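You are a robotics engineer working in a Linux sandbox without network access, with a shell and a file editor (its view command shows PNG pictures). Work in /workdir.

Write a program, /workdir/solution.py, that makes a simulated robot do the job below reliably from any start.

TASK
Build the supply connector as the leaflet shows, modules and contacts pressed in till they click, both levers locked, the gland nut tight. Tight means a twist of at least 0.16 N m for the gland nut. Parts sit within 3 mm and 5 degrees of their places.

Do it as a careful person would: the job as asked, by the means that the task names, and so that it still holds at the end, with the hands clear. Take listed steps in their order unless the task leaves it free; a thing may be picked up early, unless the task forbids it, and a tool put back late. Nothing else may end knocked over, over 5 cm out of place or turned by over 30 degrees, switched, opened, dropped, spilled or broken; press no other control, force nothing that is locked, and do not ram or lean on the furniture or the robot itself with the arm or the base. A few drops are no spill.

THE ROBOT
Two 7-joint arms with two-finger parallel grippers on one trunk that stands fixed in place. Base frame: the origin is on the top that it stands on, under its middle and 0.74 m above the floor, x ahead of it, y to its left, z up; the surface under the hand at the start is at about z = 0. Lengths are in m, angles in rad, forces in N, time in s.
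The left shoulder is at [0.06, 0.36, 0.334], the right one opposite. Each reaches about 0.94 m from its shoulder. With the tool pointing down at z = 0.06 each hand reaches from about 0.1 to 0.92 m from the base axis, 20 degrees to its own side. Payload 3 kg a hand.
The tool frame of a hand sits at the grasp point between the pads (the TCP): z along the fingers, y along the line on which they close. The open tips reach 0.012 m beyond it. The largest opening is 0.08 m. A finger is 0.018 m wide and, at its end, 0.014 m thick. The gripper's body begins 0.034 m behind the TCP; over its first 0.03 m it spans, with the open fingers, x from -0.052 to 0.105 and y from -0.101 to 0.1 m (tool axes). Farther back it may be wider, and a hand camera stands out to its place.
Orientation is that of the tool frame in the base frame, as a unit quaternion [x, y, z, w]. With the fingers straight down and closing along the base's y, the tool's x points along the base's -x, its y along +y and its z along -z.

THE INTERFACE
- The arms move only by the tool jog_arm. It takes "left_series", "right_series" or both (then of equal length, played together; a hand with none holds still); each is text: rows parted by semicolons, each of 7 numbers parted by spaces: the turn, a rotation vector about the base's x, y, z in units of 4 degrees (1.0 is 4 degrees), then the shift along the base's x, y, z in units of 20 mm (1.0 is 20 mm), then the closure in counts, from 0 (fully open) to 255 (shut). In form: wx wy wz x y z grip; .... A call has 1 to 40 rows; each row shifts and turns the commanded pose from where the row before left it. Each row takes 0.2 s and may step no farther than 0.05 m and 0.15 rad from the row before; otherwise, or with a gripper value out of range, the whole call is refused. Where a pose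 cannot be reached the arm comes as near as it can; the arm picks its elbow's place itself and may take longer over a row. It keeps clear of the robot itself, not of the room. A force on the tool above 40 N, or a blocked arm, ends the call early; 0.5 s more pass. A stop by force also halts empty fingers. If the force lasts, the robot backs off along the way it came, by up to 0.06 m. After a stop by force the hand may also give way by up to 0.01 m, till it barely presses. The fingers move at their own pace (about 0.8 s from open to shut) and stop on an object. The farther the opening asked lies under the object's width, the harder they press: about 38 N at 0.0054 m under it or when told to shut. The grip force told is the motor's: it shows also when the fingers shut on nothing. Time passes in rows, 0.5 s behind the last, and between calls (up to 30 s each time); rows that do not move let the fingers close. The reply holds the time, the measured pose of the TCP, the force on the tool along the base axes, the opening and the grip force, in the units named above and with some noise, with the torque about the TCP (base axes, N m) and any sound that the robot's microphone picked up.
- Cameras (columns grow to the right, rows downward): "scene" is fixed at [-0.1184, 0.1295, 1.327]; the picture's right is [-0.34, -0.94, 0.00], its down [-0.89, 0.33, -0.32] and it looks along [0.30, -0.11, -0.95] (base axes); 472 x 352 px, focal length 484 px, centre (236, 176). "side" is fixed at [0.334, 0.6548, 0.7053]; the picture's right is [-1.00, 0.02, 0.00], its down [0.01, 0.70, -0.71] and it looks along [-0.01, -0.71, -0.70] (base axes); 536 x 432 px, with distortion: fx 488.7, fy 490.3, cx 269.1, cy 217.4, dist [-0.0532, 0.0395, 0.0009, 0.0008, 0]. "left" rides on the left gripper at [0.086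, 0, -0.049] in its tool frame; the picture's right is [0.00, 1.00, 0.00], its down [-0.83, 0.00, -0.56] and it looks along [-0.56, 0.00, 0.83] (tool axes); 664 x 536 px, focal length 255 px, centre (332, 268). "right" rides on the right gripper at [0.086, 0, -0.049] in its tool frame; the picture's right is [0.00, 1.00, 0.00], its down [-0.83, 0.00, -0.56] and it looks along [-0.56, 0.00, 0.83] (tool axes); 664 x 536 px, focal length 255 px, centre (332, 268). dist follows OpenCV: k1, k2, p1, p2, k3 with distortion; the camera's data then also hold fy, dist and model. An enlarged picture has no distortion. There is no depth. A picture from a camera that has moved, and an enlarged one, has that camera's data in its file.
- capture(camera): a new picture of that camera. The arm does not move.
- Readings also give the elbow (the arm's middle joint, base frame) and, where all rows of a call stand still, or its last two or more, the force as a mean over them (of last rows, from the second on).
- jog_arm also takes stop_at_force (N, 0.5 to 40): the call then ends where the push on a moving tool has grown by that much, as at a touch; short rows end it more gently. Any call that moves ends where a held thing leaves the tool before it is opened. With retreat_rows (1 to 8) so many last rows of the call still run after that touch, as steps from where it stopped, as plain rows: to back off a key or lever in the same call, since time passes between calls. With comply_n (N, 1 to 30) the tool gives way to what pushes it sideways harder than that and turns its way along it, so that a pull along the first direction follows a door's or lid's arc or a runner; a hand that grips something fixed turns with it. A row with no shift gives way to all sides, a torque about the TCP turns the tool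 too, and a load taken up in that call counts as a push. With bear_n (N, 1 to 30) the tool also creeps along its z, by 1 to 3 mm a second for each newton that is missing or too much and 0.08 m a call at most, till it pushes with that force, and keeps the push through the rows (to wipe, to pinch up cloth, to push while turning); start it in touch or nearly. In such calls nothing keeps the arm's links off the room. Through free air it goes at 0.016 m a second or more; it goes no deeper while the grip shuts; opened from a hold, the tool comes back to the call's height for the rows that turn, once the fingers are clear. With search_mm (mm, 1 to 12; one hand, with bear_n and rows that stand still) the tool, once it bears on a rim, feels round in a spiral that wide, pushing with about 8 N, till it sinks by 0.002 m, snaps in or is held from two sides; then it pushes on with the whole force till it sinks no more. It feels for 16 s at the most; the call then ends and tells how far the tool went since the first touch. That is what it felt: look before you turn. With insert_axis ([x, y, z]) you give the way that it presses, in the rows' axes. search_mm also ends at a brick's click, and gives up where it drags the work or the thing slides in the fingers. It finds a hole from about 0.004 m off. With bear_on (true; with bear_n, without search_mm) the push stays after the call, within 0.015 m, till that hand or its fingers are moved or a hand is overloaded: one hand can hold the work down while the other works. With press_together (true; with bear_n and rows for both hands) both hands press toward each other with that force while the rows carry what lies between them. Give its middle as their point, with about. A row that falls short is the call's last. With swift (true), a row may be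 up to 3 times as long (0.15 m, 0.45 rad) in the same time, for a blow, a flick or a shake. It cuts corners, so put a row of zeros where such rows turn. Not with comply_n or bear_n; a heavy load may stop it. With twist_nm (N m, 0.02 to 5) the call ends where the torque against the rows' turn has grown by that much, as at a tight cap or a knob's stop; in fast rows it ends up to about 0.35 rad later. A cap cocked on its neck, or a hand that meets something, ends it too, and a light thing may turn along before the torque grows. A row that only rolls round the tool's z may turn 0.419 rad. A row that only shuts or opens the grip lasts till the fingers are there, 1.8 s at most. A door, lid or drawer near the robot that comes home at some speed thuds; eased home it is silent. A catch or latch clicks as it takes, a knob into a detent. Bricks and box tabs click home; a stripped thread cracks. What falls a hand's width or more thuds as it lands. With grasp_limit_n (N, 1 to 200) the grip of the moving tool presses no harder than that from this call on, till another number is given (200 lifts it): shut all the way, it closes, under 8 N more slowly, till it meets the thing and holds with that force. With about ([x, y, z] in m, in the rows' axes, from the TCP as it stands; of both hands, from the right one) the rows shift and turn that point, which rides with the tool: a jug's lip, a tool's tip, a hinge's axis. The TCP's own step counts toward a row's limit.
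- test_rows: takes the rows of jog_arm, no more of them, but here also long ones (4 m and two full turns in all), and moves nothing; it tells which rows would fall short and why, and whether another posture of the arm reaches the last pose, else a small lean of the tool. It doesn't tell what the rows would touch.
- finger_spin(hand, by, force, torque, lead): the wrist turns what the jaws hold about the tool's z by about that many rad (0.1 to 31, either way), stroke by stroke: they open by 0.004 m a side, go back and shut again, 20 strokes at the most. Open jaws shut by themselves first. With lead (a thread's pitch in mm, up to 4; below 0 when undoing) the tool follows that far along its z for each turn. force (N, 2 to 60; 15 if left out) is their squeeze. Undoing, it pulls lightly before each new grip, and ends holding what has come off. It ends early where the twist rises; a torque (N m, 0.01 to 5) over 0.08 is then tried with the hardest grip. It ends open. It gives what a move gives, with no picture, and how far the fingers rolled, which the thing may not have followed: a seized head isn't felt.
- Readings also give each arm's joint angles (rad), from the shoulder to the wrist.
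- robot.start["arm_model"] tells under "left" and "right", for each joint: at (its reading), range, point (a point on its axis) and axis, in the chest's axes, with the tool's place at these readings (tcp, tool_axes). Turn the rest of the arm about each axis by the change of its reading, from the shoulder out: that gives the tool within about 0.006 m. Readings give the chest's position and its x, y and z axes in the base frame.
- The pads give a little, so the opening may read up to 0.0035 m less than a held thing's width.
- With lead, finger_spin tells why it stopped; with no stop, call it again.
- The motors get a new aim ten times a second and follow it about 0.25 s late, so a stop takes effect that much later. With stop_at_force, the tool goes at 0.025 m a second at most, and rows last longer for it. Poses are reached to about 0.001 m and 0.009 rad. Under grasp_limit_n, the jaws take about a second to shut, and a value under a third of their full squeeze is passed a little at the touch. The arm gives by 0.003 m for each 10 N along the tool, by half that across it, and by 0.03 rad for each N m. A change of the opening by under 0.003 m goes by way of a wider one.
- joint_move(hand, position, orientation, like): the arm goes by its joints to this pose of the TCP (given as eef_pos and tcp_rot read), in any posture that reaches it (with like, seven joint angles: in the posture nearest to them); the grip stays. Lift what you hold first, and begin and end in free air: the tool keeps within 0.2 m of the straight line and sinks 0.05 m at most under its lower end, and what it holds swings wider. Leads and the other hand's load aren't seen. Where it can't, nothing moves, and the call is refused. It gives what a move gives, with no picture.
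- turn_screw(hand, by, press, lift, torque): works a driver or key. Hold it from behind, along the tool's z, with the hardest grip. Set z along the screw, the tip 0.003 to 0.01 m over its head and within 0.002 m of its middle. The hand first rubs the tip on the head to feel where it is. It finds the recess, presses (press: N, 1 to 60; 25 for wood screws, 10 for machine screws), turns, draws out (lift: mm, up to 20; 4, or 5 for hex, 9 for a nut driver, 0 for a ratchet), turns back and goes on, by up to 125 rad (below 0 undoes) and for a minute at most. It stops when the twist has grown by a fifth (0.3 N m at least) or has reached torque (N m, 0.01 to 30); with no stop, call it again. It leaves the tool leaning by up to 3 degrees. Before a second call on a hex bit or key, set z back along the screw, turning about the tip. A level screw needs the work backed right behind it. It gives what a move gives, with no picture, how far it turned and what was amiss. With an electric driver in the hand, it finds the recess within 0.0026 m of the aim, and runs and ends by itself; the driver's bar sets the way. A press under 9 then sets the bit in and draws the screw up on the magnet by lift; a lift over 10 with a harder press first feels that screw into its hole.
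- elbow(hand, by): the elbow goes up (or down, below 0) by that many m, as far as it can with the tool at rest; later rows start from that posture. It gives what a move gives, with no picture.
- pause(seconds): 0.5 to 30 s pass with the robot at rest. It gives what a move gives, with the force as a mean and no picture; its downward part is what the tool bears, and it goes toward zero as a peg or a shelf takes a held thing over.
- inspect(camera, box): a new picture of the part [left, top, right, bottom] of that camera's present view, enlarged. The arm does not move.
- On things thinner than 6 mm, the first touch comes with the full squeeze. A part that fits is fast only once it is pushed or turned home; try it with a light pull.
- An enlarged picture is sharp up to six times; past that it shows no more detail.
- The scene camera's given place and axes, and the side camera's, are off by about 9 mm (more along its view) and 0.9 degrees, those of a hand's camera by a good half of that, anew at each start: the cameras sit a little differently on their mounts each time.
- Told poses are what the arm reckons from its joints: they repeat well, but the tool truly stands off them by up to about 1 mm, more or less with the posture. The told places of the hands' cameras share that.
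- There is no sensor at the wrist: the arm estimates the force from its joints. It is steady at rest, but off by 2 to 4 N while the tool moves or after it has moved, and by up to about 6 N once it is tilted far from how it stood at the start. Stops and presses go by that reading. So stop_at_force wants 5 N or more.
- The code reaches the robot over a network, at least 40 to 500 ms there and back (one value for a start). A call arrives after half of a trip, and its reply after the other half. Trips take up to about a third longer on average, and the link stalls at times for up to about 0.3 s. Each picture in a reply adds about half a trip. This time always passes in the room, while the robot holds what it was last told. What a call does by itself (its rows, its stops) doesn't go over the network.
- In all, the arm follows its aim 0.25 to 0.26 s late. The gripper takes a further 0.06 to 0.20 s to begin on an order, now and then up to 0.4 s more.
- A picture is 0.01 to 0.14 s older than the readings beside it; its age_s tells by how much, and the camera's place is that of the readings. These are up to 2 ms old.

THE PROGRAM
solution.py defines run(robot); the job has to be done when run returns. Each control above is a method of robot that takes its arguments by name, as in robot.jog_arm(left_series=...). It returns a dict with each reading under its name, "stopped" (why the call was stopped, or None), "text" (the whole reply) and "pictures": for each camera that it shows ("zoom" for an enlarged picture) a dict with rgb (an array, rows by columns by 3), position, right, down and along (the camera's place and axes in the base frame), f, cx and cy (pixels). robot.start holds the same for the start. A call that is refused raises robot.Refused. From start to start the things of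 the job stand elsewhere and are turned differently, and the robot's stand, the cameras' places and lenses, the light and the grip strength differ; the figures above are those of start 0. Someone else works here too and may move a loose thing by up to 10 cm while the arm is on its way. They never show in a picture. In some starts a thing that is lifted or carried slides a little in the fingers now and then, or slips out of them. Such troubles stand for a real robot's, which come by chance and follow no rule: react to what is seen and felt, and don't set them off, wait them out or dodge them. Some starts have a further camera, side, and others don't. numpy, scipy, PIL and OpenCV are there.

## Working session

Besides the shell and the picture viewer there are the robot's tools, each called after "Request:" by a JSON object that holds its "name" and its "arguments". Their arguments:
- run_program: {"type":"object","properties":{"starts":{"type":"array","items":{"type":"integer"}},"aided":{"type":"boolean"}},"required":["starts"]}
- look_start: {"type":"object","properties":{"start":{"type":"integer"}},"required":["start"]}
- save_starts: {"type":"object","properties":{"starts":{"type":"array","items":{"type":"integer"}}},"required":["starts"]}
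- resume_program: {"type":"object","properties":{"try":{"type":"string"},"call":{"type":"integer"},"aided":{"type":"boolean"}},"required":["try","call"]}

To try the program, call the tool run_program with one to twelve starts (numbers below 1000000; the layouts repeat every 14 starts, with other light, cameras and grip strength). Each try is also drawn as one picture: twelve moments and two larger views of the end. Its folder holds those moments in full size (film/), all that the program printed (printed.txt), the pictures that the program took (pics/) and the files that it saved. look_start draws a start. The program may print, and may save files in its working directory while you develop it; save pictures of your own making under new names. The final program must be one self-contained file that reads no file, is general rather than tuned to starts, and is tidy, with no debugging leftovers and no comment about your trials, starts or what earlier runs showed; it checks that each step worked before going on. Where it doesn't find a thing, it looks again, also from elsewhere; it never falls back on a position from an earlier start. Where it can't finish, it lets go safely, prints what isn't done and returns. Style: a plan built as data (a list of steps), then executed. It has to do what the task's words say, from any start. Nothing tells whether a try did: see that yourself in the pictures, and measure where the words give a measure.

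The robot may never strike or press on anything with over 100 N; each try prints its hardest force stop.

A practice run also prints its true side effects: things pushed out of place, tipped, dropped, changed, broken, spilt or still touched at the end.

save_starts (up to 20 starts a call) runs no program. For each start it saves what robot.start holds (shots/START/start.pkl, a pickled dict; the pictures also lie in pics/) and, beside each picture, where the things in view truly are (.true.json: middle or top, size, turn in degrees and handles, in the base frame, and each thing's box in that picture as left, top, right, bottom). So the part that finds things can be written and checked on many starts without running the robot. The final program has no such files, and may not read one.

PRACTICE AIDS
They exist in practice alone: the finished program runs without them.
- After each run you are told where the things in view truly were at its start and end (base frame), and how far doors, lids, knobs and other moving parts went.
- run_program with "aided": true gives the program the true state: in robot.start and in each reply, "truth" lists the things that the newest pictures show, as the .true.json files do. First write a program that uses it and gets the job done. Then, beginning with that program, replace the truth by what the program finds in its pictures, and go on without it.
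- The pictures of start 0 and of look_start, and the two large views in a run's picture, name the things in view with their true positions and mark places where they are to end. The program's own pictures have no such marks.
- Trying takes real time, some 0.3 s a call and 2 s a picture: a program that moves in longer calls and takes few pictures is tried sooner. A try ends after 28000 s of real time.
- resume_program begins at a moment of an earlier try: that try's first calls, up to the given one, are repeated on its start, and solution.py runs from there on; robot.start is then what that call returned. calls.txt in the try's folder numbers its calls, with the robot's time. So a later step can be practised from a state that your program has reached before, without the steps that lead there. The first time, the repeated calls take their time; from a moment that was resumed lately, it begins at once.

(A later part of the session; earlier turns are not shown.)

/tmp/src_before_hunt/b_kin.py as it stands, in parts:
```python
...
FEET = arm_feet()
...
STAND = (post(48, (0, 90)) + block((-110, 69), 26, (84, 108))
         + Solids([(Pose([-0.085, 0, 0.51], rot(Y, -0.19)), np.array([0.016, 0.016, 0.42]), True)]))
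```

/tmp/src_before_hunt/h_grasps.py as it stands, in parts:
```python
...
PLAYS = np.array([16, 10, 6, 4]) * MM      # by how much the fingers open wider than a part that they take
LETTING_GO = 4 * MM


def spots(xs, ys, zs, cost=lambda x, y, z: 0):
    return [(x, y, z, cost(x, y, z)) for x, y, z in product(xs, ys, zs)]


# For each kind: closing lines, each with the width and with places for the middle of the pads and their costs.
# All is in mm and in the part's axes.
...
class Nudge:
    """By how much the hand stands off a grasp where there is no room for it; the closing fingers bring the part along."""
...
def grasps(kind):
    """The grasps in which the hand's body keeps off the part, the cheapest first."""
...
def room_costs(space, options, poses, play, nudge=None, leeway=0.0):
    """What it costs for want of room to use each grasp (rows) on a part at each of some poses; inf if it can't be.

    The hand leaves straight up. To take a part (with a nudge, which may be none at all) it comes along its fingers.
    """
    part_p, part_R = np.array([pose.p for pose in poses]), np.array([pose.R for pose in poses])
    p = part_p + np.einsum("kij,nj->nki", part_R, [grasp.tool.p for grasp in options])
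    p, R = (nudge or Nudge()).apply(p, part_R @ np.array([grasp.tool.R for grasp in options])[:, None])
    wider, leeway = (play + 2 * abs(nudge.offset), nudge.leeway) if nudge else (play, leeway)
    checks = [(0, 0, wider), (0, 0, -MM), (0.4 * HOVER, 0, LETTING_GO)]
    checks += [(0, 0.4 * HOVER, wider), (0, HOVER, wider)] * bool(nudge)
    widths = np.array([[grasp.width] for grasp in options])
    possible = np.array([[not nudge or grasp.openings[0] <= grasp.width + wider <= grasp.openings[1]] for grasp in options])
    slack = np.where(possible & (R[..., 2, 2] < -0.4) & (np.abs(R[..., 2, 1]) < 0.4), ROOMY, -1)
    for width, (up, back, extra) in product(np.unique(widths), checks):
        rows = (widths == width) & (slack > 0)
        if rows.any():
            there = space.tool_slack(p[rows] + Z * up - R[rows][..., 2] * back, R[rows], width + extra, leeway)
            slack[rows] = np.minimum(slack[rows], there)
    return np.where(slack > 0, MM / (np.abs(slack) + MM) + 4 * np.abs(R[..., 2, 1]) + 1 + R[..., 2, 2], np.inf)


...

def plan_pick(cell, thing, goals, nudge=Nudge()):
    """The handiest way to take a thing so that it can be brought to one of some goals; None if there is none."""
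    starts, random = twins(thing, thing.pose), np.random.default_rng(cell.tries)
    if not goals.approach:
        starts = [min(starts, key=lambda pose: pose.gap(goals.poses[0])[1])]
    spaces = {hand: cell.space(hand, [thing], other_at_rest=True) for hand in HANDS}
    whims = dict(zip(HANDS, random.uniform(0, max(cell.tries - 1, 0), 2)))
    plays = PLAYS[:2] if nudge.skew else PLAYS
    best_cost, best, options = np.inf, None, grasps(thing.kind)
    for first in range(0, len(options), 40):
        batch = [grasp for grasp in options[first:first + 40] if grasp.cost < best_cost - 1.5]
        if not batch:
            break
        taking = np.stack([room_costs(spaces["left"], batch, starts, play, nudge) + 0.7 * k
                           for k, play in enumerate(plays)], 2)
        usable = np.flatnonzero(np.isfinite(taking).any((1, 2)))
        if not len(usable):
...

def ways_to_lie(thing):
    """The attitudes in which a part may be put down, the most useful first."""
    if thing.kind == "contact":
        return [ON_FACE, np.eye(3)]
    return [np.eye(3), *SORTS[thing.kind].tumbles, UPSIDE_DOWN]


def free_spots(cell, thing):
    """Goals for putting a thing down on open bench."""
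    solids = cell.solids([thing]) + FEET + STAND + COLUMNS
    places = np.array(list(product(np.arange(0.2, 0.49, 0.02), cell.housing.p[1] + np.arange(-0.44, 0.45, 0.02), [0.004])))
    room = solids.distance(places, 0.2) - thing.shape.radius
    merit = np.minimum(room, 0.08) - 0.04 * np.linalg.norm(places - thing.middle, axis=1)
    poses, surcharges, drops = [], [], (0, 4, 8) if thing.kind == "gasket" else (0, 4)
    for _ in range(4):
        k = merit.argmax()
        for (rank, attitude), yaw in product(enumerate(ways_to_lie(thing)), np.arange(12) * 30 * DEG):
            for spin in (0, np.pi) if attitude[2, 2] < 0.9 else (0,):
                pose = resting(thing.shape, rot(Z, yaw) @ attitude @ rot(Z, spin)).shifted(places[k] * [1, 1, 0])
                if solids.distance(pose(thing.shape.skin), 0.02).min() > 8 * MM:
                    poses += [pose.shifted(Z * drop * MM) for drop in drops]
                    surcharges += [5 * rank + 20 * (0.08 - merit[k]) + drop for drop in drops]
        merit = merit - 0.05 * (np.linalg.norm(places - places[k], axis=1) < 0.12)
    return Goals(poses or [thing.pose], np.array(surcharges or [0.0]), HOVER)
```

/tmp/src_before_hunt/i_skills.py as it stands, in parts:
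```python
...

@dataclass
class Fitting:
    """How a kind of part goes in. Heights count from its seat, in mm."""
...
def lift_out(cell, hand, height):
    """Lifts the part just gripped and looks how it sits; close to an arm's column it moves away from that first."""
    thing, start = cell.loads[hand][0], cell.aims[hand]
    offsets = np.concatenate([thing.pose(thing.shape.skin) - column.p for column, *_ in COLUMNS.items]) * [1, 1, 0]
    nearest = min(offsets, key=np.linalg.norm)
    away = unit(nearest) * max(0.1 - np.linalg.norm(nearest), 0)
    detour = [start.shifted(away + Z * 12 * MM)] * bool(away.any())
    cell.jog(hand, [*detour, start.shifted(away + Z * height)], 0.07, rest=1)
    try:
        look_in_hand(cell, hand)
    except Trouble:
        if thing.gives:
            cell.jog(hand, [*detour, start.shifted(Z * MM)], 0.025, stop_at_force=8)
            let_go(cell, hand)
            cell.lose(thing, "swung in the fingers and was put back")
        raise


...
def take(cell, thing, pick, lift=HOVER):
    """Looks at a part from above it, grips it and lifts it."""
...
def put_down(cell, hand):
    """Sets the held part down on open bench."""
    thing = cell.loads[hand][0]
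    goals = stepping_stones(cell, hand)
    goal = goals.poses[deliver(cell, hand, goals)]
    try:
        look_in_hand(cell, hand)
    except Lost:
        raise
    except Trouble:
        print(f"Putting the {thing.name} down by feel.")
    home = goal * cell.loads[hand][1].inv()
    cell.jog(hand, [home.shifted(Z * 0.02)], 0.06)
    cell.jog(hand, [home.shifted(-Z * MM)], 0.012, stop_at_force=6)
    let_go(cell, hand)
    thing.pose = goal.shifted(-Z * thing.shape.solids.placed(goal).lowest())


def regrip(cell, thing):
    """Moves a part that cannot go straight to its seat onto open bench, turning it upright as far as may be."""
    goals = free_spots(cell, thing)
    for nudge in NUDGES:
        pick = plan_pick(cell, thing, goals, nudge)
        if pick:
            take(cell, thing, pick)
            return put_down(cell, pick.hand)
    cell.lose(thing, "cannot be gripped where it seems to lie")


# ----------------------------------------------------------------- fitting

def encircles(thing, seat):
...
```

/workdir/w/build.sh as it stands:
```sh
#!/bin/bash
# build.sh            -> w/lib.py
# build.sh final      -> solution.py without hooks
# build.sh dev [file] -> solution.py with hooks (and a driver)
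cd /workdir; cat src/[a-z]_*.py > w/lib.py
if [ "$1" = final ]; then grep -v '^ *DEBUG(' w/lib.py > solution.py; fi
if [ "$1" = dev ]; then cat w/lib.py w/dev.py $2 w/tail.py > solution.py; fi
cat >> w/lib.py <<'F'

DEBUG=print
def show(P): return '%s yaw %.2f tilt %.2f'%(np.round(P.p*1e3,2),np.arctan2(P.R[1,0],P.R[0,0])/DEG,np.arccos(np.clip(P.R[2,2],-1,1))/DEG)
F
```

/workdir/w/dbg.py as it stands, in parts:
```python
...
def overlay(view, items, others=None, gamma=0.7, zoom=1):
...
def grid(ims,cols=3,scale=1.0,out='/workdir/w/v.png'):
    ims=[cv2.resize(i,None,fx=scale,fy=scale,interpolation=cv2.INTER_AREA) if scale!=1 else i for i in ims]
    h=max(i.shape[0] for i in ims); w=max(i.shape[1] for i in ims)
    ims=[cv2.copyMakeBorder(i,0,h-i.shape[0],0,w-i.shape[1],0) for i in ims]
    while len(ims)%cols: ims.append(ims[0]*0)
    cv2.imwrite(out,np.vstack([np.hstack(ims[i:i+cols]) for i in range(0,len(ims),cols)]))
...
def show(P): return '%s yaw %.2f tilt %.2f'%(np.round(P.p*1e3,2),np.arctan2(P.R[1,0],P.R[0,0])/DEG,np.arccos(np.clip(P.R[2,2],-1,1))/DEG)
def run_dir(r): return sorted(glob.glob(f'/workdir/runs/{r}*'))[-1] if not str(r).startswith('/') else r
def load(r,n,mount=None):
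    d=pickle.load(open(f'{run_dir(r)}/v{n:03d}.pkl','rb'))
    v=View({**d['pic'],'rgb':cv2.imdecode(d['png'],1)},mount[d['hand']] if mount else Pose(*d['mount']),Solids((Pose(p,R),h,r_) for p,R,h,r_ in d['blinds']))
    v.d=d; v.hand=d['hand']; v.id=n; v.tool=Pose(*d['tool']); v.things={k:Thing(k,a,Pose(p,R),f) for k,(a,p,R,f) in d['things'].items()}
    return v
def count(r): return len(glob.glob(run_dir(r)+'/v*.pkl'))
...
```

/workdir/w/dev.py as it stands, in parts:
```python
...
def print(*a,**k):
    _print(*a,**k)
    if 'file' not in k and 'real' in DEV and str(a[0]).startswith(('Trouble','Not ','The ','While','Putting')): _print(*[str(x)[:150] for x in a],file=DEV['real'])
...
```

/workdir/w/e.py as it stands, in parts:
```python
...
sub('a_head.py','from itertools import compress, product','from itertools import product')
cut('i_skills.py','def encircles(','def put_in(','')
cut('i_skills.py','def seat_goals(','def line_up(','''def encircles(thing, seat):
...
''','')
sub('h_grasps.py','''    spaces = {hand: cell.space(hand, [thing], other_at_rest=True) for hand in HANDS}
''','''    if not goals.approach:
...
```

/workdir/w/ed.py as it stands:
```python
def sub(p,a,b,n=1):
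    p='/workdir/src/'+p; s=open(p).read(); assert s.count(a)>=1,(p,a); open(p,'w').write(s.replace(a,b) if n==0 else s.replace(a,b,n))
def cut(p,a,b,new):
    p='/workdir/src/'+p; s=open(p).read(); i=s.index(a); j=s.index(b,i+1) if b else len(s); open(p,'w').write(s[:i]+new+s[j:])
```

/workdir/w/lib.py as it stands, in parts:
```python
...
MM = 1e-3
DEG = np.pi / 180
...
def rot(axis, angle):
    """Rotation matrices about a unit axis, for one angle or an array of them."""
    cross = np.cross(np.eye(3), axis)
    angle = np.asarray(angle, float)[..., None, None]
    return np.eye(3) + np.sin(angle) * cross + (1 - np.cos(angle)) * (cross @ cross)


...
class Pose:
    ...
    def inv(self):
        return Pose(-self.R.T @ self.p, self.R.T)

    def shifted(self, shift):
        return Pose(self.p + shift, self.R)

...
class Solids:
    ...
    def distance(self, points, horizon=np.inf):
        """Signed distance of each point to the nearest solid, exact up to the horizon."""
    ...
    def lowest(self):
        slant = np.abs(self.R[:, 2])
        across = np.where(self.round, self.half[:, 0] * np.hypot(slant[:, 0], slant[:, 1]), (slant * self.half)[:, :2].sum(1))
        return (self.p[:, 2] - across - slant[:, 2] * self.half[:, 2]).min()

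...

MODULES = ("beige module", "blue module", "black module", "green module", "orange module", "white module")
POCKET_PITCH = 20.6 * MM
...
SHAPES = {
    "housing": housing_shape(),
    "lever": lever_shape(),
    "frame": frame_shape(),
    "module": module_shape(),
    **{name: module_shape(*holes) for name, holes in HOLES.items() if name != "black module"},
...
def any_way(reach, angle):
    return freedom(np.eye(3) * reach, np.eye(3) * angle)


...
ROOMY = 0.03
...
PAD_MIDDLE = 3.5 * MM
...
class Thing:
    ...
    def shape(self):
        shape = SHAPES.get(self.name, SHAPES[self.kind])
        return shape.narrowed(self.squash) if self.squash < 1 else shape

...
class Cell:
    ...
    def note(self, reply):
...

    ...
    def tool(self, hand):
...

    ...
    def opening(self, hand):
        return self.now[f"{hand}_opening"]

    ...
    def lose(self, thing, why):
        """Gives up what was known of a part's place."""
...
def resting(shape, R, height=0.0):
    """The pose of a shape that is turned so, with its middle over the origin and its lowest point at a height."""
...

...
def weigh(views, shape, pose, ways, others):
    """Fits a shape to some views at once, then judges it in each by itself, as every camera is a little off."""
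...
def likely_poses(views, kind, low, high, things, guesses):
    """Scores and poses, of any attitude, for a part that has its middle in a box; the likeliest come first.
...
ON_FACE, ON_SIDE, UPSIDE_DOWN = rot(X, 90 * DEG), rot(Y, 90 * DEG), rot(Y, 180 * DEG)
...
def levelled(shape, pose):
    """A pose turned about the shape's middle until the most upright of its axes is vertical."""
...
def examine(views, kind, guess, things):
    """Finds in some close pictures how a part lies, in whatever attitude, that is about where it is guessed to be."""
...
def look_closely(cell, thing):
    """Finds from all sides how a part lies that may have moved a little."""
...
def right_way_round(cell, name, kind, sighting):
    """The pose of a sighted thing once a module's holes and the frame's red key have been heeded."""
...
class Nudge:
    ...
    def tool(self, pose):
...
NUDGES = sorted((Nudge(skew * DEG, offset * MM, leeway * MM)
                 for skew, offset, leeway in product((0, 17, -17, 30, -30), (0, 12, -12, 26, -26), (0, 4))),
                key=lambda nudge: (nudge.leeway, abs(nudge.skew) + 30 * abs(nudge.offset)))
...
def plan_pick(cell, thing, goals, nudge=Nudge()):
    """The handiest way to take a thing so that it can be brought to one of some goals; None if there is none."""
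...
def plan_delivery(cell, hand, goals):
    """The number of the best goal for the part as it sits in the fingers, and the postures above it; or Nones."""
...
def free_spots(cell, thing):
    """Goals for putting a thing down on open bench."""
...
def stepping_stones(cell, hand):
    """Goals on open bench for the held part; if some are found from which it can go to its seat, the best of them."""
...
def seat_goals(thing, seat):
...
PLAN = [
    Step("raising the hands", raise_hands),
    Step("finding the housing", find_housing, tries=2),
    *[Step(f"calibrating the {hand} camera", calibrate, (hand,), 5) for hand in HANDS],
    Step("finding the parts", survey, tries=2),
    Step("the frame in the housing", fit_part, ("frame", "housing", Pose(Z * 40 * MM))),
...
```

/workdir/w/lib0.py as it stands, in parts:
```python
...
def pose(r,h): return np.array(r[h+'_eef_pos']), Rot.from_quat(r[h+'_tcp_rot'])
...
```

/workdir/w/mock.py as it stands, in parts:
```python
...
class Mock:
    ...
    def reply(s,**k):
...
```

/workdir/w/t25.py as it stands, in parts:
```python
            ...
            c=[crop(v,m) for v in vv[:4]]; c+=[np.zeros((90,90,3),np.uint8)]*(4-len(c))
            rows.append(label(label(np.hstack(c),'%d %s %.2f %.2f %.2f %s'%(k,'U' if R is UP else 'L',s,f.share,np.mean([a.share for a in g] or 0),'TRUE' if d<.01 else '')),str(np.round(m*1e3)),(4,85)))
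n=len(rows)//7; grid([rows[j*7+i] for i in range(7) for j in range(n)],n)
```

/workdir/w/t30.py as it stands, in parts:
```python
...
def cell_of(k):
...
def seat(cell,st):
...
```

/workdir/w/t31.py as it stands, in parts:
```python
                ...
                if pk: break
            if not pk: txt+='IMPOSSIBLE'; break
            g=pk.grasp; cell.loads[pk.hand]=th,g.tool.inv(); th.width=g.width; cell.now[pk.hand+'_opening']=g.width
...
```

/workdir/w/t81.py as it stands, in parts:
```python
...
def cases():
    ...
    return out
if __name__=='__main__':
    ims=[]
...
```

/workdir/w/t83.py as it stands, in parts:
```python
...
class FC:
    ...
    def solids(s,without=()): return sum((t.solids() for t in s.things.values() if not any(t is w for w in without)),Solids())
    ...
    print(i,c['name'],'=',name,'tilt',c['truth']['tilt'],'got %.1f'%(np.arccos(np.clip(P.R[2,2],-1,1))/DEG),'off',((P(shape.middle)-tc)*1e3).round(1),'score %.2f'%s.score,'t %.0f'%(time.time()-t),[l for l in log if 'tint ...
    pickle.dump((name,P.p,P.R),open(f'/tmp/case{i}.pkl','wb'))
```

```bash
cd /workdir/w; cat t30.py | head -40; cat > t85.py <<'E'
from t46 import *
import time,sys
from t81 import cases
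lib.DEBUG=lambda *a:None
SEATS={st.arguments[0]:st.arguments[1:] for st in PLAN if st.action is fit_part}
def chain(cell,th,seat):
    txt=''
    for _ in range(4):
        goals=seat_goals(th,seat); pk=plan_pick(cell,th,goals)
        if pk: return txt+'OK %s%d/w%d'%(pk.hand[0],round(np.arccos(-pk.grasp.tool.R[2,2])/DEG),pk.grasp.width*1e3)
        if not goals.approach: return txt+'ENCIRCLED, no pick'
        goals=free_spots(cell,th)
        for nd in NUDGES:
            pk=plan_pick(cell,th,goals,nd)
            if pk: break
        if not pk: return txt+'IMPOSSIBLE'
        g=pk.grasp; cell.loads[pk.hand]=th,g.tool.inv(); th.width=g.width; cell.now[pk.hand+'_opening']=g.width
        th.seat=seat; th.pose=pk.pose; goals=stepping_stones(cell,pk.hand); num,q=plan_delivery(cell,pk.hand,goals); cell.loads[pk.hand]=None; cell.note(cell.robot.reply())
        txt+='RE[s%d,%d %s%d/w%d+%d z%.0f]'%(round(nd.skew/DEG),nd.offset*1e3,pk.hand[0],round(np.arccos(-g.tool.R[2,2])/DEG),g.width*1e3,round((pk.opening-g.width)*1e3),g.tool(Z*PAD_MIDDLE)[2]*1e3)
        if num is None: return txt+' no delivery'
        th.pose=goals.poses[num]; th.pose=levelled(th.shape,th.pose); th.pose=th.pose.shifted(-Z*th.solids().lowest()); txt+='->tilt%d '%round(np.arccos(np.clip(goals.poses[num].R[2,2],-1,1))/DEG)
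    return txt+'TOO MANY'
if __name__=='__main__':
  C=cases()
  for i in [int(a) for a in sys.argv[1:]] or range(len(C)):
    c=C[i]; v=dbg.load(c['run'],c['close'][0]); cell=cell_of(2); cell.things=dict(v.things); name=c['name']; t=time.time()
    _,p,R=pickle.load(open(f'/tmp/case{i}.pkl','rb')); th=cell.things[name]=Thing(name,c['kind'],Pose(p,R))
    host,s=SEATS[name]; hp=cell.housing*Pose(Z*{'housing':0,'frame':.04,'black module':.043,'hood':.042}[host]); 
    if host=='black module': hp=hp*Pose(Y*0.0103)
    print(i,name,chain(cell,th,hp*s),'%ds'%(time.time()-t),flush=True)
E
python t83.py 3 4 5 6 9 10 11 12 13 14 22 23 24 >/dev/null; (python t85.py $(seq 0 12) > o1.txt 2>&1 &  python t85.py $(seq 13 24) > o2.txt 2>&1; wait); cat o1.txt o2.txt
```

```text
from dbg import *
from mock import Mock
import lib
def cell_of(k):
    r=Mock(k); cell=Cell(r); L=pickle.load(open('/workdir/w/layouts.pkl','rb'))[k]
    for n,(a,p,R) in L.items():
        n={'contact':'first contact','contact2':'second contact'}.get(n,n); cell.things[n]=Thing(n,a,Pose(p,R),a in('housing','leaflet'))
    cell.searching=False; cell.set_housing(cell.housing)
    for h in HANDS: r.q[h]=REST_POSTURE.copy()
    cell.note(r.reply())
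    return cell
def seat(cell,st):
    n,h,s=st.arguments; cell.things[n].pose=cell.things[h].pose*s; cell.things[n].fitted=True
if __name__=='__main__':
    cell=cell_of(12)
    for st in PLAN[5:14]: seat(cell,st)
    g=cell.things['gasket']; print(show(g.pose))
    goals=seat_goals(g,cell.housing*Pose(Z*.036))
    sp=cell.space('left',[g],True); opts=grasps('gasket'); print(len(opts))
    starts=twins(g,g.pose)
    tk=np.stack([room_costs(sp,opts,starts,p) for p in PLAYS],2); lv=room_costs(sp,opts,goals.poses,LETTING_GO)
    print(np.isfinite(tk).any((1,2)).sum(),np.isfinite(lv).any(1).sum())
    for o,a,b in list(zip(opts,tk,lv))[:60:2]: print(show(o.tool),a.min().round(2),b.min().round(2))
0 black module OK l40/w30 2s
1 green module RE[s30,12 r0/w18+40 z30]->tilt0 OK l0/w30 10s
2 orange module IMPOSSIBLE 21s
3 first contact RE[s0,0 l90/w11+16 z28]->tilt90 OK l45/w11 14s
4 second contact RE[s-30,0 l75/w11+10 z32]->tilt90 OK l40/w11 38s
5 gasket OK l0/w57 19s
6 plug OK l0/w18 6s
7 orange module RE[s0,0 l90/w30+16 z27]->tilt90 OK l40/w30 26s
8 white module OK l50/w30 0s
9 first contact RE[s0,0 l105/w11+16 z28]->tilt90 OK l40/w11 45s
10 second contact OK l0/w11 1s
11 gasket OK l0/w57 0s
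12 hood OK l0/w55 4s
13 plug OK l60/w18 1s
14 nut OK l0/w34 2s
15 frame OK l0/w38 11s
16 beige module RE[s-17,0 l90/w36+10 z18]->tilt90 OK l40/w30 8s
17 blue module OK l35/w18 0s
18 black module RE[s0,0 l145/w18+16 z10]->tilt90 OK l40/w18 32s
19 green module RE[s0,0 l90/w36+16 z18]->tilt90 OK l40/w30 8s
20 orange module OK l30/w18 1s
21 white module RE[s0,0 l90/w36+16 z18]->tilt90 OK l40/w18 43s
22 gasket RE[s0,0 l0/w5+16 z10]->tilt0 OK l0/w57 42s
23 hood IMPOSSIBLE 4s
24 nut RE[s0,0 l90/w26+16 z13]->tilt90 OK l40/w39 10s
```

```bash
cd /workdir/w; cat > t86.py <<'E'
from t85 import *
rng=np.random.default_rng(0)
for spec in sys.argv[1:]:
    name,att=spec.split(':'); name=name.replace('_',' ')
    for k in range(4):
        cell=cell_of(2)
        for st in PLAN[5:]:
            if st.action is fit_part:
                if st.arguments[0]==name: break
                seat(cell,st)
        th=cell.things[name]; host,s=SEATS[name]
        while 1:
            th.pose=resting(th.shape,rot(Z,rng.uniform(0,6.3))@{'face':ON_FACE,'side':ON_SIDE,'down':UPSIDE_DOWN}[att]).shifted([rng.uniform(.12,.45),rng.uniform(-.4,.3),0])
            if (cell.solids([th])+FEET+STAND).distance(th.pose(th.shape.skin)).min()>.02: break
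        t=time.time(); print(spec,(th.middle*1e3).round(),round(np.arctan2(th.pose.R[1,1],th.pose.R[0,1])/DEG),chain(cell,th,cell.things[host].pose*s),'%ds'%(time.time()-t),flush=True)
E
(python t86.py hood:side hood:down frame:side frame:down > o1.txt 2>&1 &  python t86.py nut:down first_contact:down > o2.txt 2>&1; wait); cat o1.txt o2.txt; grep -n "HAND_SPHERES\b" -A12 ../src/b_kin.py | head -60
```

```text
Still running in the background as job /tmp/bash_jobs.1000/7ac0d5c1fd56 (pid 12836).
```

```bash
cd /workdir/w; cat o1.txt o2.txt; grep -n "^HAND_SPHERES" -B22 -A22 ../src/b_kin.py | head -70
```

```text
hood:side [ 389. -398.   35.] 68 OK r30/w27 3s
hood:side [414. 254.  35.] -95 OK r60/w27 1s
hood:side [ 439. -390.   35.] 65 OK r40/w27 0s
hood:side [ 420. -370.   35.] -123 OK l35/w27 1s
hood:down [442. 143.  40.] -94 IMPOSSIBLE 0s
hood:down [425. 124.  40.] 76 IMPOSSIBLE 0s
hood:down [420.  -7.  40.] -127 IMPOSSIBLE 0s
hood:down [122. 141.  40.] -64 IMPOSSIBLE 0s
frame:side [ 422. -311.   19.] 6 RE[s0,0 r50/w43+6 z19]->tilt90 OK r50/w43 24s
frame:side [388.  22.  19.] -96 RE[s0,0 l50/w43+6 z19]->tilt90 OK r50/w43 8s
frame:side [ 422. -354.   19.] -34 IMPOSSIBLE 1s
frame:side [388. 298.  19.] -78 OK r50/w43 0s
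frame:down [405.  -5.   9.] 159 IMPOSSIBLE 5s
frame:down [124.  99.   9.] -69 IMPOSSIBLE 4s
frame:down [447. 247.   9.] -128 IMPOSSIBLE 4s
frame:down [ 432. -286.    9.] 160 IMPOSSIBLE 4s
nut:down [ 209. -371.   13.] -40 RE[s0,0 r135/w34+16 z12]->tilt180 RE[s0,0 l130/w34+16 z12]->tilt180 RE[s0,0 l130/w34+16 z12]->tilt180 RE[s0,0 l130/w34+16 z12]->tilt180 TOO MANY 397s
17-    return np.c_[np.linspace(a, b, count), np.full(count, radius)] * MM
18-
19-
20-def rim(y):
21-    """Spheres along the rim of the wrist's drum."""
22-    return np.array([[29 * np.cos(angle), y, 29 * np.sin(angle), 22] for angle in np.arange(6) * 60 * DEG]) * MM
23-
24-
25-LINK_SPHERES = [
26-    np.r_[beads((0, 0, -190), (0, -35, -75), 57, 3), beads((0, -70, 0), (0, -40, 0), 60, 2)],
27-    np.r_[beads((0, 70, 0), (0, 40, 0), 60, 2), beads((0, 35, 75), (0, 0, 160), 57, 3)],
28-    np.r_[beads((0, 0, -110), (0, 0, -70), 57, 2), beads((42, 35, -35), (82, 55, 0), 57, 2)],
29-    np.r_[beads((0, -55, 0), (-42, -35, 40), 57, 2), beads((-82, 0, 80), (-82, 0, 120), 57, 2)],
30-    np.r_[beads((0, 0, -230), (0, 15, -205), 56, 2), beads((0, 62, -170), (0, 92, -60), 36, 5),
31-          beads((0, 80, 0), (0, 50, 0), 52, 2), rim(104)],
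32-    np.r_[beads((0, 0, 0), (-45, 0, 0), 50, 2), beads((-88, 0, -45), (-88, 0, 25), 48, 3), rim(-36)],
33-    np.r_[beads((0, 0, -140), (0, 0, -140), 50, 1), beads((0, -72, -115), (0, 72, -115), 33, 4),
34-          beads((0, -72, -65), (0, 72, -65), 35, 4), beads((-38, 0, -58), (92, 0, -62), 22, 4),
35-          beads((0, -45, -8), (0, 45, -8), 22, 4)],
36-]
37-LINK_OF = np.concatenate([np.full(len(spheres), link) for link, spheres in enumerate(LINK_SPHERES)])
38-LINK_RADII = np.concatenate(LINK_SPHERES)[:, 3]
39:HAND_SPHERES = np.concatenate([
40-    beads((0, 0, -150), (0, 0, -125), 46, 2), beads((0, -78, -122), (0, 78, -122), 24, 6),
41-    beads((0, -80, -80), (0, 80, -80), 25, 8), beads((0, -30, -80), (0, 30, -80), 32, 3),
42-    *[beads((x, -91, -46), (x, 91, -46), 12, 14) for x in (-9, 9)],
43-    *[beads((-43, y, -68), (-43, y, -51), 11, 2) for y in (-9, 9)],
44-    beads((35, 0, -86), (70, 0, -72), 9, 3), beads((92, -4, -62), (92, 4, -62), 18, 2)])
45-FINGER_SPHERES = np.concatenate([
46-    *[beads((x, y, -2), (x, y, 9), 3.6, 4) for x in (-5.6, 0, 5.6) for y in (3.5, 11)],
47-    *[beads((x, 13, -8), (x, 20, -21), 5, 4) for x in (-5, 5)], beads((0, 16, -27), (0, 16, -27), 11, 1)])
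48-
49-
50-def link_frames(hand, q):
51-    """Origins and axes of the six links and the tool for joint angles q (..., 7)."""
52-    axes, R = [], np.eye(3)
53-    for joint, axis in enumerate((Z, Y, Z, Y, Z, Y, Z)):
54-        R = R @ rot(axis, q[..., joint])
55-        axes.append(R)
56-    shoulder = np.broadcast_to(SHOULDER, q.shape[:-1] + (3,))
57-    elbow = shoulder + axes[2] @ UPPER_ARM
58-    wrist = elbow + axes[3] @ FOREARM
59-    origins = [shoulder, shoulder, shoulder + axes[2][..., 2] * UPPER_ARM[2], elbow, wrist, wrist,
60-               wrist + axes[5] @ WRIST]
61-    return [(p * MIRROR[hand], R * MIRROR[hand][:, None]) for p, R in zip(origins, axes)]
```

```bash
cd /workdir/w; kill -- -$(cat /tmp/bash_jobs.1000/7ac0d5c1fd56/pid); cat o2.txt; cat > t87.py <<'E'
import sys
from dbg import *
r=sys.argv[1]
for n in range(int(sys.argv[2]),min(int(sys.argv[3]),count(r))+1):
    d=pickle.load(open(f'{run_dir(r)}/v{n:03d}.pkl','rb')); print(n,d['caller'][-3:],end='; ')
E
python t87.py 048_start86 60 90; echo; python t87.py 050_start88 118 135; echo; grep -n "truly, at the end" -A1 ../runs/048_start86/*.txt | head -3; ls ../runs/048_start86 | head -30 | tr '\n' ' '
```

```text
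nut:down [ 209. -371.   13.] -40 RE[s0,0 r135/w34+16 z12]->tilt180 RE[s0,0 l130/w34+16 z12]->tilt180 RE[s0,0 l130/w34+16 z12]->tilt180 RE[s0,0 l130/w34+16 z12]->tilt180 TOO MANY 397s
60 ['insert', 'line_up', 'look_in_hand']; 61 ['insert', 'line_up', 'look_at_host']; 62 ['fit_part', 'put_in', 'take']; 63 ['put_in', 'take', 'look_in_hand']; 64 ['insert', 'line_up', 'look_in_hand']; 65 ['insert', 'line_up', 'look_at_host']; 66 ['insert', 'line_up', 'look_in_hand']; 67 ['insert', 'line_up', 'look_at_host']; 68 ['fit_part', 'press', 'look_at_host']; 69 ['fit_part', 'put_in', 'take']; 70 ['put_in', 'take', 'look_in_hand']; 71 ['search', 'search_round', 'scan']; 72 ['search', 'search_round', 'scan']; 73 ['search', 'search_round', 'scan']; 74 ['search', 'search_round', 'scan']; 75 ['take_stock', 'detect', 'close_views']; 76 ['take_stock', 'detect', 'close_views']; 77 ['take_stock', 'detect', 'close_views']; 78 ['take_stock', 'detect', 'close_views']; 79 ['take_stock', 'detect', 'close_views']; 80 ['take_stock', 'detect', 'close_views']; 81 ['take_stock', 'detect', 'close_views']; 82 ['take_stock', 'detect', 'close_views']; 83 ['take_stock', 'detect', 'close_views']; 84 ['take_stock', 'detect', 'close_views']; 85 ['take_stock', 'detect', 'close_views']; 86 ['take_stock', 'detect', 'close_views']; 87 ['take_stock', 'detect', 'close_views']; 88 ['take_stock', 'detect', 'close_views']; 89 ['take_stock', 'detect', 'close_views']; 90 ['search', 'search_round', 'scan']; 

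calls.log calls.txt film film.png pics printed.txt s0_0.pkl s1_0.pkl s2_0.pkl s3_0.pkl s4_0.pkl s5_0.pkl s6_0.pkl s7_0.pkl s8_0.pkl s8_1.pkl s8_2.pkl s8_3.pkl s8_4.pkl s8_5.pkl s8_6.pkl solution.py v001.pkl v002.pkl v003.pkl v004.pkl v005.pkl v006.pkl v007.pkl v008.pkl Traceback (most recent call last):
  File "/workdir/w/t87.py", line 5, in <module>
    d=pickle.load(open(f'{run_dir(r)}/v{n:03d}.pkl','rb')); print(n,d['caller'][-3:],end='; ')
                  ~~~~^^^^^^^^^^^^^^^^^^^^^^^^^^^^^^^^^^^
FileNotFoundError: [Errno 2] No such file or directory: '/workdir/runs/050_start88/v118.pkl'
```

```bash
cd /workdir/w; cat > e9.py <<'E'
from ed import *
cut('h_grasps.py','# For each kind: closing lines','@dataclass\nclass Grasp','''def makeshift(xs, ys, zs):
    return spots(xs, ys, zs, lambda x, y, z: MAKESHIFT)


# For each kind: closing lines, each with the width and with places for the middle of the pads and their costs.
# All is in mm and in the part's axes.
GRIPS = {
    "frame": [(X, 38.6, spots([0], range(-56, 57, 14), (20, 22, 9), lambda x, y, z: abs(y) / 30 + abs(z - 20) / 5)
               + makeshift([0], range(-56, 57, 28), [-2])),
              (Y, 43.2, spots([0], [0], [19], lambda x, y, z: 3)), (Z, 18, makeshift([-15], (-50, 0, 50), [9]))],
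    "module": [(X, 30, spots([0], (-5.5, 0, 5.5), (10, 20, 27, 32), lambda x, y, z: abs(y) / 5 + abs(z - 27) / 6)
                + makeshift([0], (-11, 0, 11), (-2, 4, 38)) + makeshift([0], (-11, 11), [18])),
               (Y, 18, spots((-6, 0, 6), [0], (10, 20, 30), lambda x, y, z: 2 + abs(x) / 6)
                + makeshift((-14, 0, 14), [0], (0, 36)) + makeshift((-16, 16), [0], [18])),
               (Z, 36, spots([0], (-5.5, 5.5), [18]) + makeshift((-16, -8), [0], [18]) + makeshift([0], (-11, 11), [18]))],
    "contact": [(X, 11, spots([0], (0, -4, 4, -6, 6, -8, 8), (24, 28, 32), lambda x, y, z: y * y / 16 + abs(z - 28) / 6)),
                (X, 8, spots([0], (-7, 7, -9, 9), [5], lambda x, y, z: 9) + makeshift([0], [0], (0, 6))),
                (Z, 34, spots((-5.5, -8), [0], [17]))],
    "gasket": [(X, 57.2, spots([0], (-24, -20, -10, 10, 20, 24), (6.5, 8, 9.5, 10.5), lambda x, y, z: abs(y) / 15 + z - 6.5)),
               (Y, 5.2, spots((-10, 0, 10), (-79.5, 79.5), (7, 10.5), lambda x, y, z: abs(x) / 10 + z - 3)),
               (X, 5.2, spots((-26, 26), (-30, 0, 30), (7, 10.5), lambda x, y, z: abs(y) / 30 + z - 3)
                + makeshift((-26, 26), (-62, 62), (7, 10.5)))],
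    "hood": [(X, 55.4, spots([0], range(-36, 37, 12), [52], lambda x, y, z: abs(y) / 10)
              + makeshift([0], (-70, 0, 70), (12, 40))),
             *[(rot(Z, yaw * DEG) @ X, 27.8, spots([0], [0], (77, 80), lambda x, y, z: z / 3 - 23))
               for yaw in range(0, 180, 30)],
             (Z, 66, makeshift([-22], (-28, 28), [33]))],
    "plug": [(X, 18.8, spots([0], (-5, 0, 5), (12, 18, 23), lambda x, y, z: abs(y) / 2.5 + abs(z - 23) / 6)),
             (Z, 24, spots([-3], [0], [12]) + makeshift([-10], [0], [12]))],
    "nut": [(X, 34, spots([0], (-5, 0, 5), (8, 11.5, 14), lambda x, y, z: abs(y) / 2 + abs(z - 11.5) / 3)
             + makeshift([0], [0], (0, 18))),
            (Y, 39.3, spots([0], [0], [9], lambda x, y, z: 4)), (Z, 26, spots([0], [0], [13]) + makeshift([-11], [0], [13]))],
}


''')
sub('h_grasps.py','''LETTING_GO = 4 * MM
''','''LETTING_GO = 4 * MM
MAKESHIFT = 25      # the least cost of a grasp that only serves to get a part out of a tight place or to turn it over
''')
sub('h_grasps.py','(np.abs(R[..., 2, 1]) < 0.4), ROOMY, -1)','(np.abs(R[..., 2, 1]) < 0.5), ROOMY, -1)')
sub('h_grasps.py','def plan_pick(cell, thing, goals, nudge=Nudge()):','def plan_pick(cell, thing, goals, nudge=Nudge(), dearest=MAKESHIFT):')
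sub('h_grasps.py','np.inf, None, grasps(thing.kind)','np.inf, None, [grasp for grasp in grasps(thing.kind) if grasp.cost < dearest]')
cut('h_grasps.py','def ways_to_lie(','def free_spots(','''def ways_to_lie(thing):
    """The attitudes in which a part may be put down, each with a surcharge for how far it then is from its seat."""
    if thing.kind == "gasket":
        return [(np.eye(3), 0)]
    if thing.kind == "contact":
        return [(ON_FACE, 0), (np.eye(3), 5)]
    return [(np.eye(3), 0), (ON_FACE, 5), (ON_SIDE, 10), (UPSIDE_DOWN, 2 * MAKESHIFT)]


''')
sub('h_grasps.py','for (rank, attitude), yaw in product(enumerate(ways_to_lie(thing)), np.arange(12) * 30 * DEG):','for (attitude, surcharge), yaw in product(ways_to_lie(thing), np.arange(12) * 30 * DEG):')
sub('h_grasps.py','5 * rank + 20','surcharge + 20')
sub('h_grasps.py','''            for spin in (0, np.pi) if attitude[2, 2] < 0.9 else (0,):''','''            for spin in (0, np.pi) if attitude[2, 2] < 0.9 or thing.kind == "gasket" else (0,):''')
sub('h_grasps.py','''            for spin in (0, np.pi) if attitude[2, 2] < 0.9 or thing.kind == "gasket" else (0,):''','''            for spin in (0, np.pi) if attitude[2, 2] < 0.9 else (0,):''')
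cut('i_skills.py','def regrip(','# ----------------------------------------------------------------- fitting','''def regrip(cell, thing):
    """Moves a part that cannot go straight to its seat onto open bench, turning it upright as far as may be."""
    goals = free_spots(cell, thing)
    for nudge in NUDGES:
        pick = plan_pick(cell, thing, goals, nudge, np.inf)
        if pick:
            take(cell, thing, pick)
            put_down(cell, pick.hand)
            return look_closely(cell, thing)
    cell.lose(thing, "cannot be gripped where it seems to lie")


''')
sub('i_skills.py','''    except Lost:
        raise
    except Trouble:
        print(f"Putting''','''    except Trouble:
        print(f"Putting''')
E
python e9.py; ./build.sh; sed -i 's/pk=plan_pick(cell,th,goals,nd)/pk=plan_pick(cell,th,goals,nd,np.inf)/' t85.py t31.py
cat > t88.py <<'E'
from t85 import *
from dbg import load,overlay,grid,label,show
lib.show=show
r,name,a,b=sys.argv[1],sys.argv[2].replace('_',' '),int(sys.argv[3]),int(sys.argv[4])
views=[load(r,n) for n in range(a,b+1)]; cell=cell_of(2); cell.things=dict(views[0].things); kind=name.split()[-1]; shape=SHAPES[kind]
point=np.array(eval(sys.argv[5]))*1e-3; solids=cell.solids()
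f=likely_poses(views,kind,np.r_[point-.17,0],np.r_[point+.17,.13],cell.things.values(),150000)[:8]
S=[]
for s,p in f:
    F=weigh(views,shape,p,any_way(2*MM,2*MM/shape.radius),solids); print('%.2f %.2f'%(s,F.share),show(Pose(F.pose(shape.middle),F.pose.R))); S.append((s+F.share,F.pose))
P=max(S,key=lambda e:e[0])[1]; s=examine(views,kind,P,cell.things.values()); print(s.score)
th=cell.things[name]=Thing(name,kind,right_way_round(cell,name,kind,s))
grid([overlay(v,[(th.shape,th.pose)],solids) for v in views],2)
host,s=SEATS[name]; t=time.time(); print(show(th.pose),chain(cell,th,cell.things[host].pose*s),time.time()-t)
E
python t88.py 048_start86 black_module 71 74 216,-128; ls ../runs/050_start88/v*.pkl | sed 's/.*v//;s/.pkl//' | tr '\n' ' '
```

```text
0.23 0.59 [244.29  17.02  35.62] yaw 0.31 tilt 49.63
0.20 0.54 [241.58  15.39  38.27] yaw -86.47 tilt 93.35
0.18 0.45 [239.6   19.32  34.31] yaw -171.92 tilt 54.83
0.17 0.49 [243.48  16.64  35.93] yaw 104.95 tilt 102.82
0.17 0.60 [243.23  17.28  37.55] yaw -178.04 tilt 122.99
0.17 0.62 [242.7   17.15  36.58] yaw -177.79 tilt 129.68
0.16 0.50 [244.49  15.59  37.87] yaw 99.41 tilt 81.68
0.16 0.33 [ 236.07 -179.45   29.38] yaw 0.34 tilt 118.89
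0.5919135467775455
[244.2    3.09  47.67] yaw 0.17 tilt 130.37 RE[s0,12 r75/w30+40 z20]->tilt90 OK l40/w30 39.276390075683594
125 126 127 128 129 130 131 132 133 134 135 136 137 138 139 140 141 142 143 144 145 146 147 148 149 150 151 152 153 154 155 156 157 158 159 160 161 162 163 164 165 166 167 168 169 170 171 172 173 174 175 176 177 178 179 180 181 182 183 184 185 186 187 188 189 190 191 192 193 194 195 196 197 198 199 200 201 202 203 204 205 206 207 208 209 210 211 212 213 214 215 216 217 218 219 220 221 222 223 224 225 226 227 228 229 230 231 232 233 234 235 236 237 238 239 240 241 242 243 244 245 246 247 248 249 250 251 252 253 254 255 256 257 258 259 260 261 262 263 264 265 266 267 268 269 270 271 272 273 274 275 276 277 278 279 280 281 282 283 284 285 286 287 288 289 290 291 292 293 294 295 296 297 298 299 300 301 302 303 304 305 306 307 308 309 310 311 312 313 314 315 316 317 318 319 320 321 322 323 324 325 326 327 328 329 330 331 332 333 334 335 336 337 338 339 340 341 342 343 344 345 346 347 348 349 350 351 352 353 354 355 356 357 358 359 360 361 362 363 364 365 366 367 368 369 370 371 372 373 374 375 376 377 378 379 380 381 382 383 384 385 386 387 388 389 390 391 392 393 394 395 396 397 398 399 400 401 402 403 404 405 406 407 408 409 410 411 412 413 414 415 416 417 418 419 420 421 422 423 424 425 426 427 428 429 430 431 432 433 434 435 436 437 438 439 440 441 442 443 444 445 446 447 448 449 450 451 452 453 454 455 456 457 458 459 460 461 462 463 464 465 466 467 468 469 470 471 472 473 474 475 476 477 478 479 480 481 482 483 484 485 486 487 488 489 490 491 492 493 494 495 496 497 498 499 500 501 502 503 504 505 506 507 508 509 510 511 512 513 514 515 516 517 518 519 520 521 522 523 524 525 526 527 528 529 530 531 532 533 534 535 536 537 538 539 540 541 542 543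 544 545 546 547 548 549 550 551 552 553 554 555 556 557 558 559 560 561 562 563 564 565 566 567 568 569 570 571 572 573 574 575 576 577 578 579 580 581 582 583 584 585 586 587 588 589 590 591 592 593 594 595 596 597 598 599 600 601 602 603 604 605 606 607 608 609 610 611 612 613 614 615 616 617 618 619 620 621 622 623 624 625 626 627 628 629 630 631 632 633 634 635 636 637 638 639 640 641 642 643 644 645 646 647 648 649 650 651 652 653 654 655 656 657 658 
```

View /workdir/w/v.png

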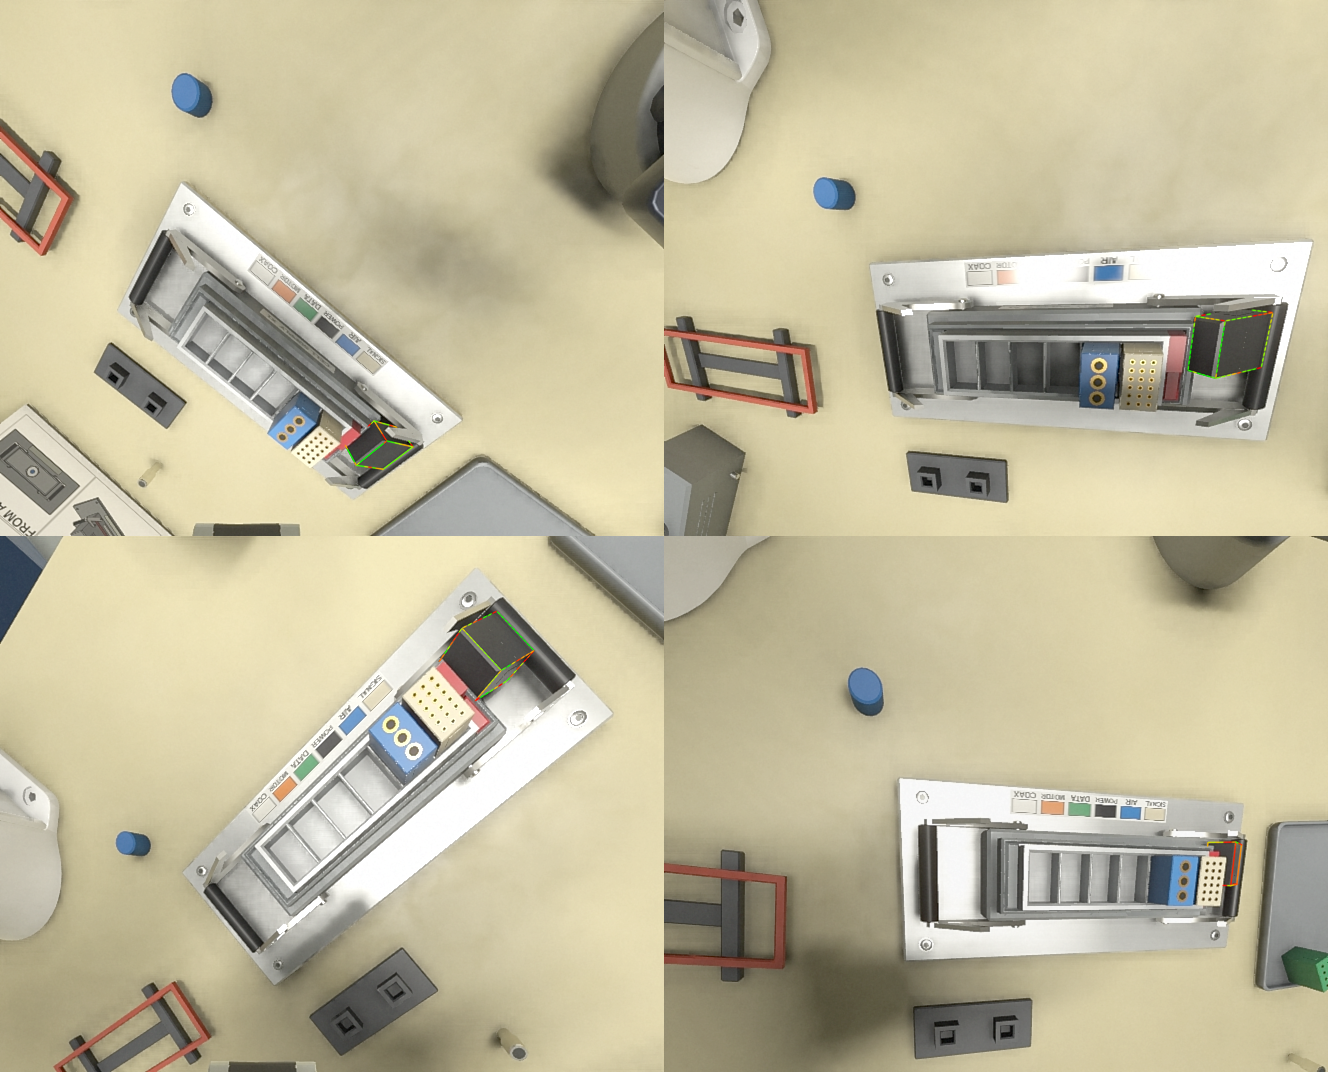

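```bash
cd /workdir/w; cat mkr.py | head -30; ls ../runs/050_start88/s*.pkl ../runs/057*/s*.pkl | sed 's/.*runs.//' | tr '\n' ' '; python mkr.py 048_start86:8_1:9; ./build.sh dev w/r.py; sed -i 's/for k in range(4):/for k in range(2):/' t86.py; (timeout 900 python t86.py frame:down nut:down first_contact:down hood:down > o1.txt 2>&1 &)
```

```text
"mkr.py RUN:TAG:END ... -> driver that resumes whichever state fits"
import sys,glob,pickle
rows=[]
for a in sys.argv[1:]:
    r,tag,end=a.split(':'); d=sorted(glob.glob(f'/workdir/runs/{r}*'))[-1]; p=f'{d}/s{tag}.pkl'
    s=pickle.load(open(p,'rb')); rows.append((p,int(tag.split('_')[0]),int(end),s[3]['left_joint angles']+s[3]['right_joint angles'],s[3]['clock'])); print(d.split('/')[-1],'call',s[1])
open('/workdir/w/r.py','w').write(f'''ROWS={rows!r}
def run(robot):
    p,a,b,q,t=min(ROWS,key=lambda r:abs(r[4]-robot.start['clock']))
    execute(restore(robot,p), PLAN[a:b])
''')
050_start88/s14_0.pkl 050_start88/s14_1.pkl 050_start88/s14_2.pkl 050_start88/s14_3.pkl 050_start88/s14_4.pkl 050_start88/s14_5.pkl 050_start88/s14_6.pkl 057_start56/s0_0.pkl 057_start56/s1_0.pkl 057_start56/s2_0.pkl 057_start56/s3_0.pkl 057_start56/s4_0.pkl 057_start56/s5_0.pkl 057_start56/s5_1.pkl 057_start56/s5_2.pkl 057_start56/s5_3.pkl 057_start56/s5_4.pkl 057_start56/s5_5.pkl 057_start56/s5_6.pkl 057_start57/s0_0.pkl 057_start57/s10_0.pkl 057_start57/s10_1.pkl 057_start57/s10_2.pkl 057_start57/s10_3.pkl 057_start57/s10_4.pkl 057_start57/s10_5.pkl 057_start57/s10_6.pkl 057_start57/s1_0.pkl 057_start57/s2_0.pkl 057_start57/s3_0.pkl 057_start57/s4_0.pkl 057_start57/s5_0.pkl 057_start57/s5_1.pkl 057_start57/s6_0.pkl 057_start57/s6_1.pkl 057_start57/s7_0.pkl 057_start57/s7_1.pkl 057_start57/s8_0.pkl 057_start57/s8_1.pkl 057_start57/s8_2.pkl 057_start57/s9_0.pkl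 057_start57/s9_1.pkl 057_start58/s0_0.pkl 057_start58/s1_0.pkl 057_start58/s2_0.pkl 057_start58/s3_0.pkl 057_start58/s4_0.pkl 057_start58/s5_0.pkl 057_start58/s5_1.pkl 057_start58/s6_0.pkl 057_start58/s6_1.pkl 057_start58/s6_2.pkl 057_start58/s6_3.pkl 057_start58/s6_4.pkl 057_start58/s6_5.pkl 057_start58/s6_6.pkl 048_start86 call 179
```

```bash
cd /workdir/w; python mkr.py 048_start86:8_1:9 057_start56:5_1:6 057_start57:10_1:11 057_start58:6_1:7 050_start88:14_1:15; ./build.sh dev w/r.py; for f in ../runs/050_start88/calls.log; do grep -n "STATE\|Trouble\|While" $f | cut -c1-150; done
```

```text
048_start86 call 179
057_start56 call 89
057_start57 call 645
057_start58 call 152
050_start88 call 393
1:STATE 14_0 call 369
29:Trouble with the gasket on the housing: the gasket does not sit in the fingers as it should
40:While clearing the right hand: the gasket slipped out of the fingers
42:STATE 14_1 call 393
273:Trouble with the gasket on the housing: the gasket is nowhere to be seen
274:STATE 14_2 call 527
504:Trouble with the gasket on the housing: the gasket is nowhere to be seen
505:STATE 14_3 call 662
746:Trouble with the gasket on the housing: the gasket is nowhere to be seen
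747:STATE 14_4 call 804
962:Trouble with the gasket on the housing: the gasket is nowhere to be seen
963:STATE 14_5 call 930
1182:Trouble with the gasket on the housing: the gasket is nowhere to be seen
1183:STATE 14_6 call 1059
1402:Trouble with the gasket on the housing: the gasket is nowhere to be seen
```

Request:
{"name": "resume_program", "arguments": {"try": "048_start86", "call": 179}}

```text
start 86: the program ran to its end; ended at 788 s after 226 calls; force stops 0; side effects: none; picture: runs/061_start86/film.png
truly, at the start (base frame, m): module frame middle [0.368, 0.004, 0.009], turned 89.0 degrees; red gasket middle [0.277, -0.366, 0.013], turned -96.0 degrees; connector hood middle [0.426, -0.464, 0.04], turned 149.0 degrees; blue gland plug middle [0.151, -0.23, 0.012], turned 119.0 degrees; beige signal module middle [0.07, -0.058, 0.018], turned 19.0 degrees; blue air module middle [0.042, 0.129, 0.018], turned 60.0 degrees; black power module middle [0.248, 0.132, 0.022], turned -81.0 degrees; green data module middle [0.334, 0.137, 0.022], turned -60.0 degrees; orange motor module middle [0.304, 0.342, 0.018], turned -171.0 degrees; white coax module middle [0.151, 0.234, 0.018], turned 136.0 degrees; power contact middle [0.433, 0.159, 0.017], turned 3.0 degrees; power contact middle [0.44, -0.106, 0.017], turned 41.0 degrees; gland nut middle [0.253, -0.55, 0.013], turned -74.0 degrees; connector leaflet middle [0.61, -0.064, 0.133], turned -98.0 degrees; gasket rest middle [0.277, -0.366, 0.005], turned -96.0 degrees; right locking lever middle [0.255, -0.183, 0.027], turned to 48.0 degrees (shut 0.0, open 48.0)
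truly, at the end (base frame, m): module frame middle [0.256, -0.077, 0.049], turned -90.0 degrees; red gasket middle [0.277, -0.366, 0.013], turned -96.0 degrees; connector hood middle [0.426, -0.464, 0.04], turned 149.0 degrees; blue gland plug middle [0.151, -0.23, 0.012], turned 119.0 degrees; beige signal module middle [0.256, -0.029, 0.061], turned 89.0 degrees; blue air module middle [0.256, -0.05, 0.061], turned 90.0 degrees; black power module middle [0.256, -0.07, 0.061], turned -90.0 degrees; green data module middle [0.334, 0.137, 0.022], turned -60.0 degrees; orange motor module middle [0.304, 0.342, 0.018], turned -171.0 degrees; white coax module middle [0.151, 0.234, 0.018], turned 136.0 degrees; power contact middle [0.433, 0.159, 0.017], turned 3.0 degrees; power contact middle [0.44, -0.106, 0.017], turned 41.0 degrees; gland nut middle [0.253, -0.55, 0.013], turned -74.0 degrees
truly, parts that move: right locking lever turns from 0 (shut) to 48 (open) degrees: 48 at the start, 48 to 48 on the way, 48 at the end; left locking lever turns from 0 (shut) to 48 (open) degrees: 48 at the start, 48 to 48 on the way, 48 at the end
Trouble with the black module in the frame: the black module does not go in
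Trouble with the black module in the frame: the black module has shifted
The connector is built.
```

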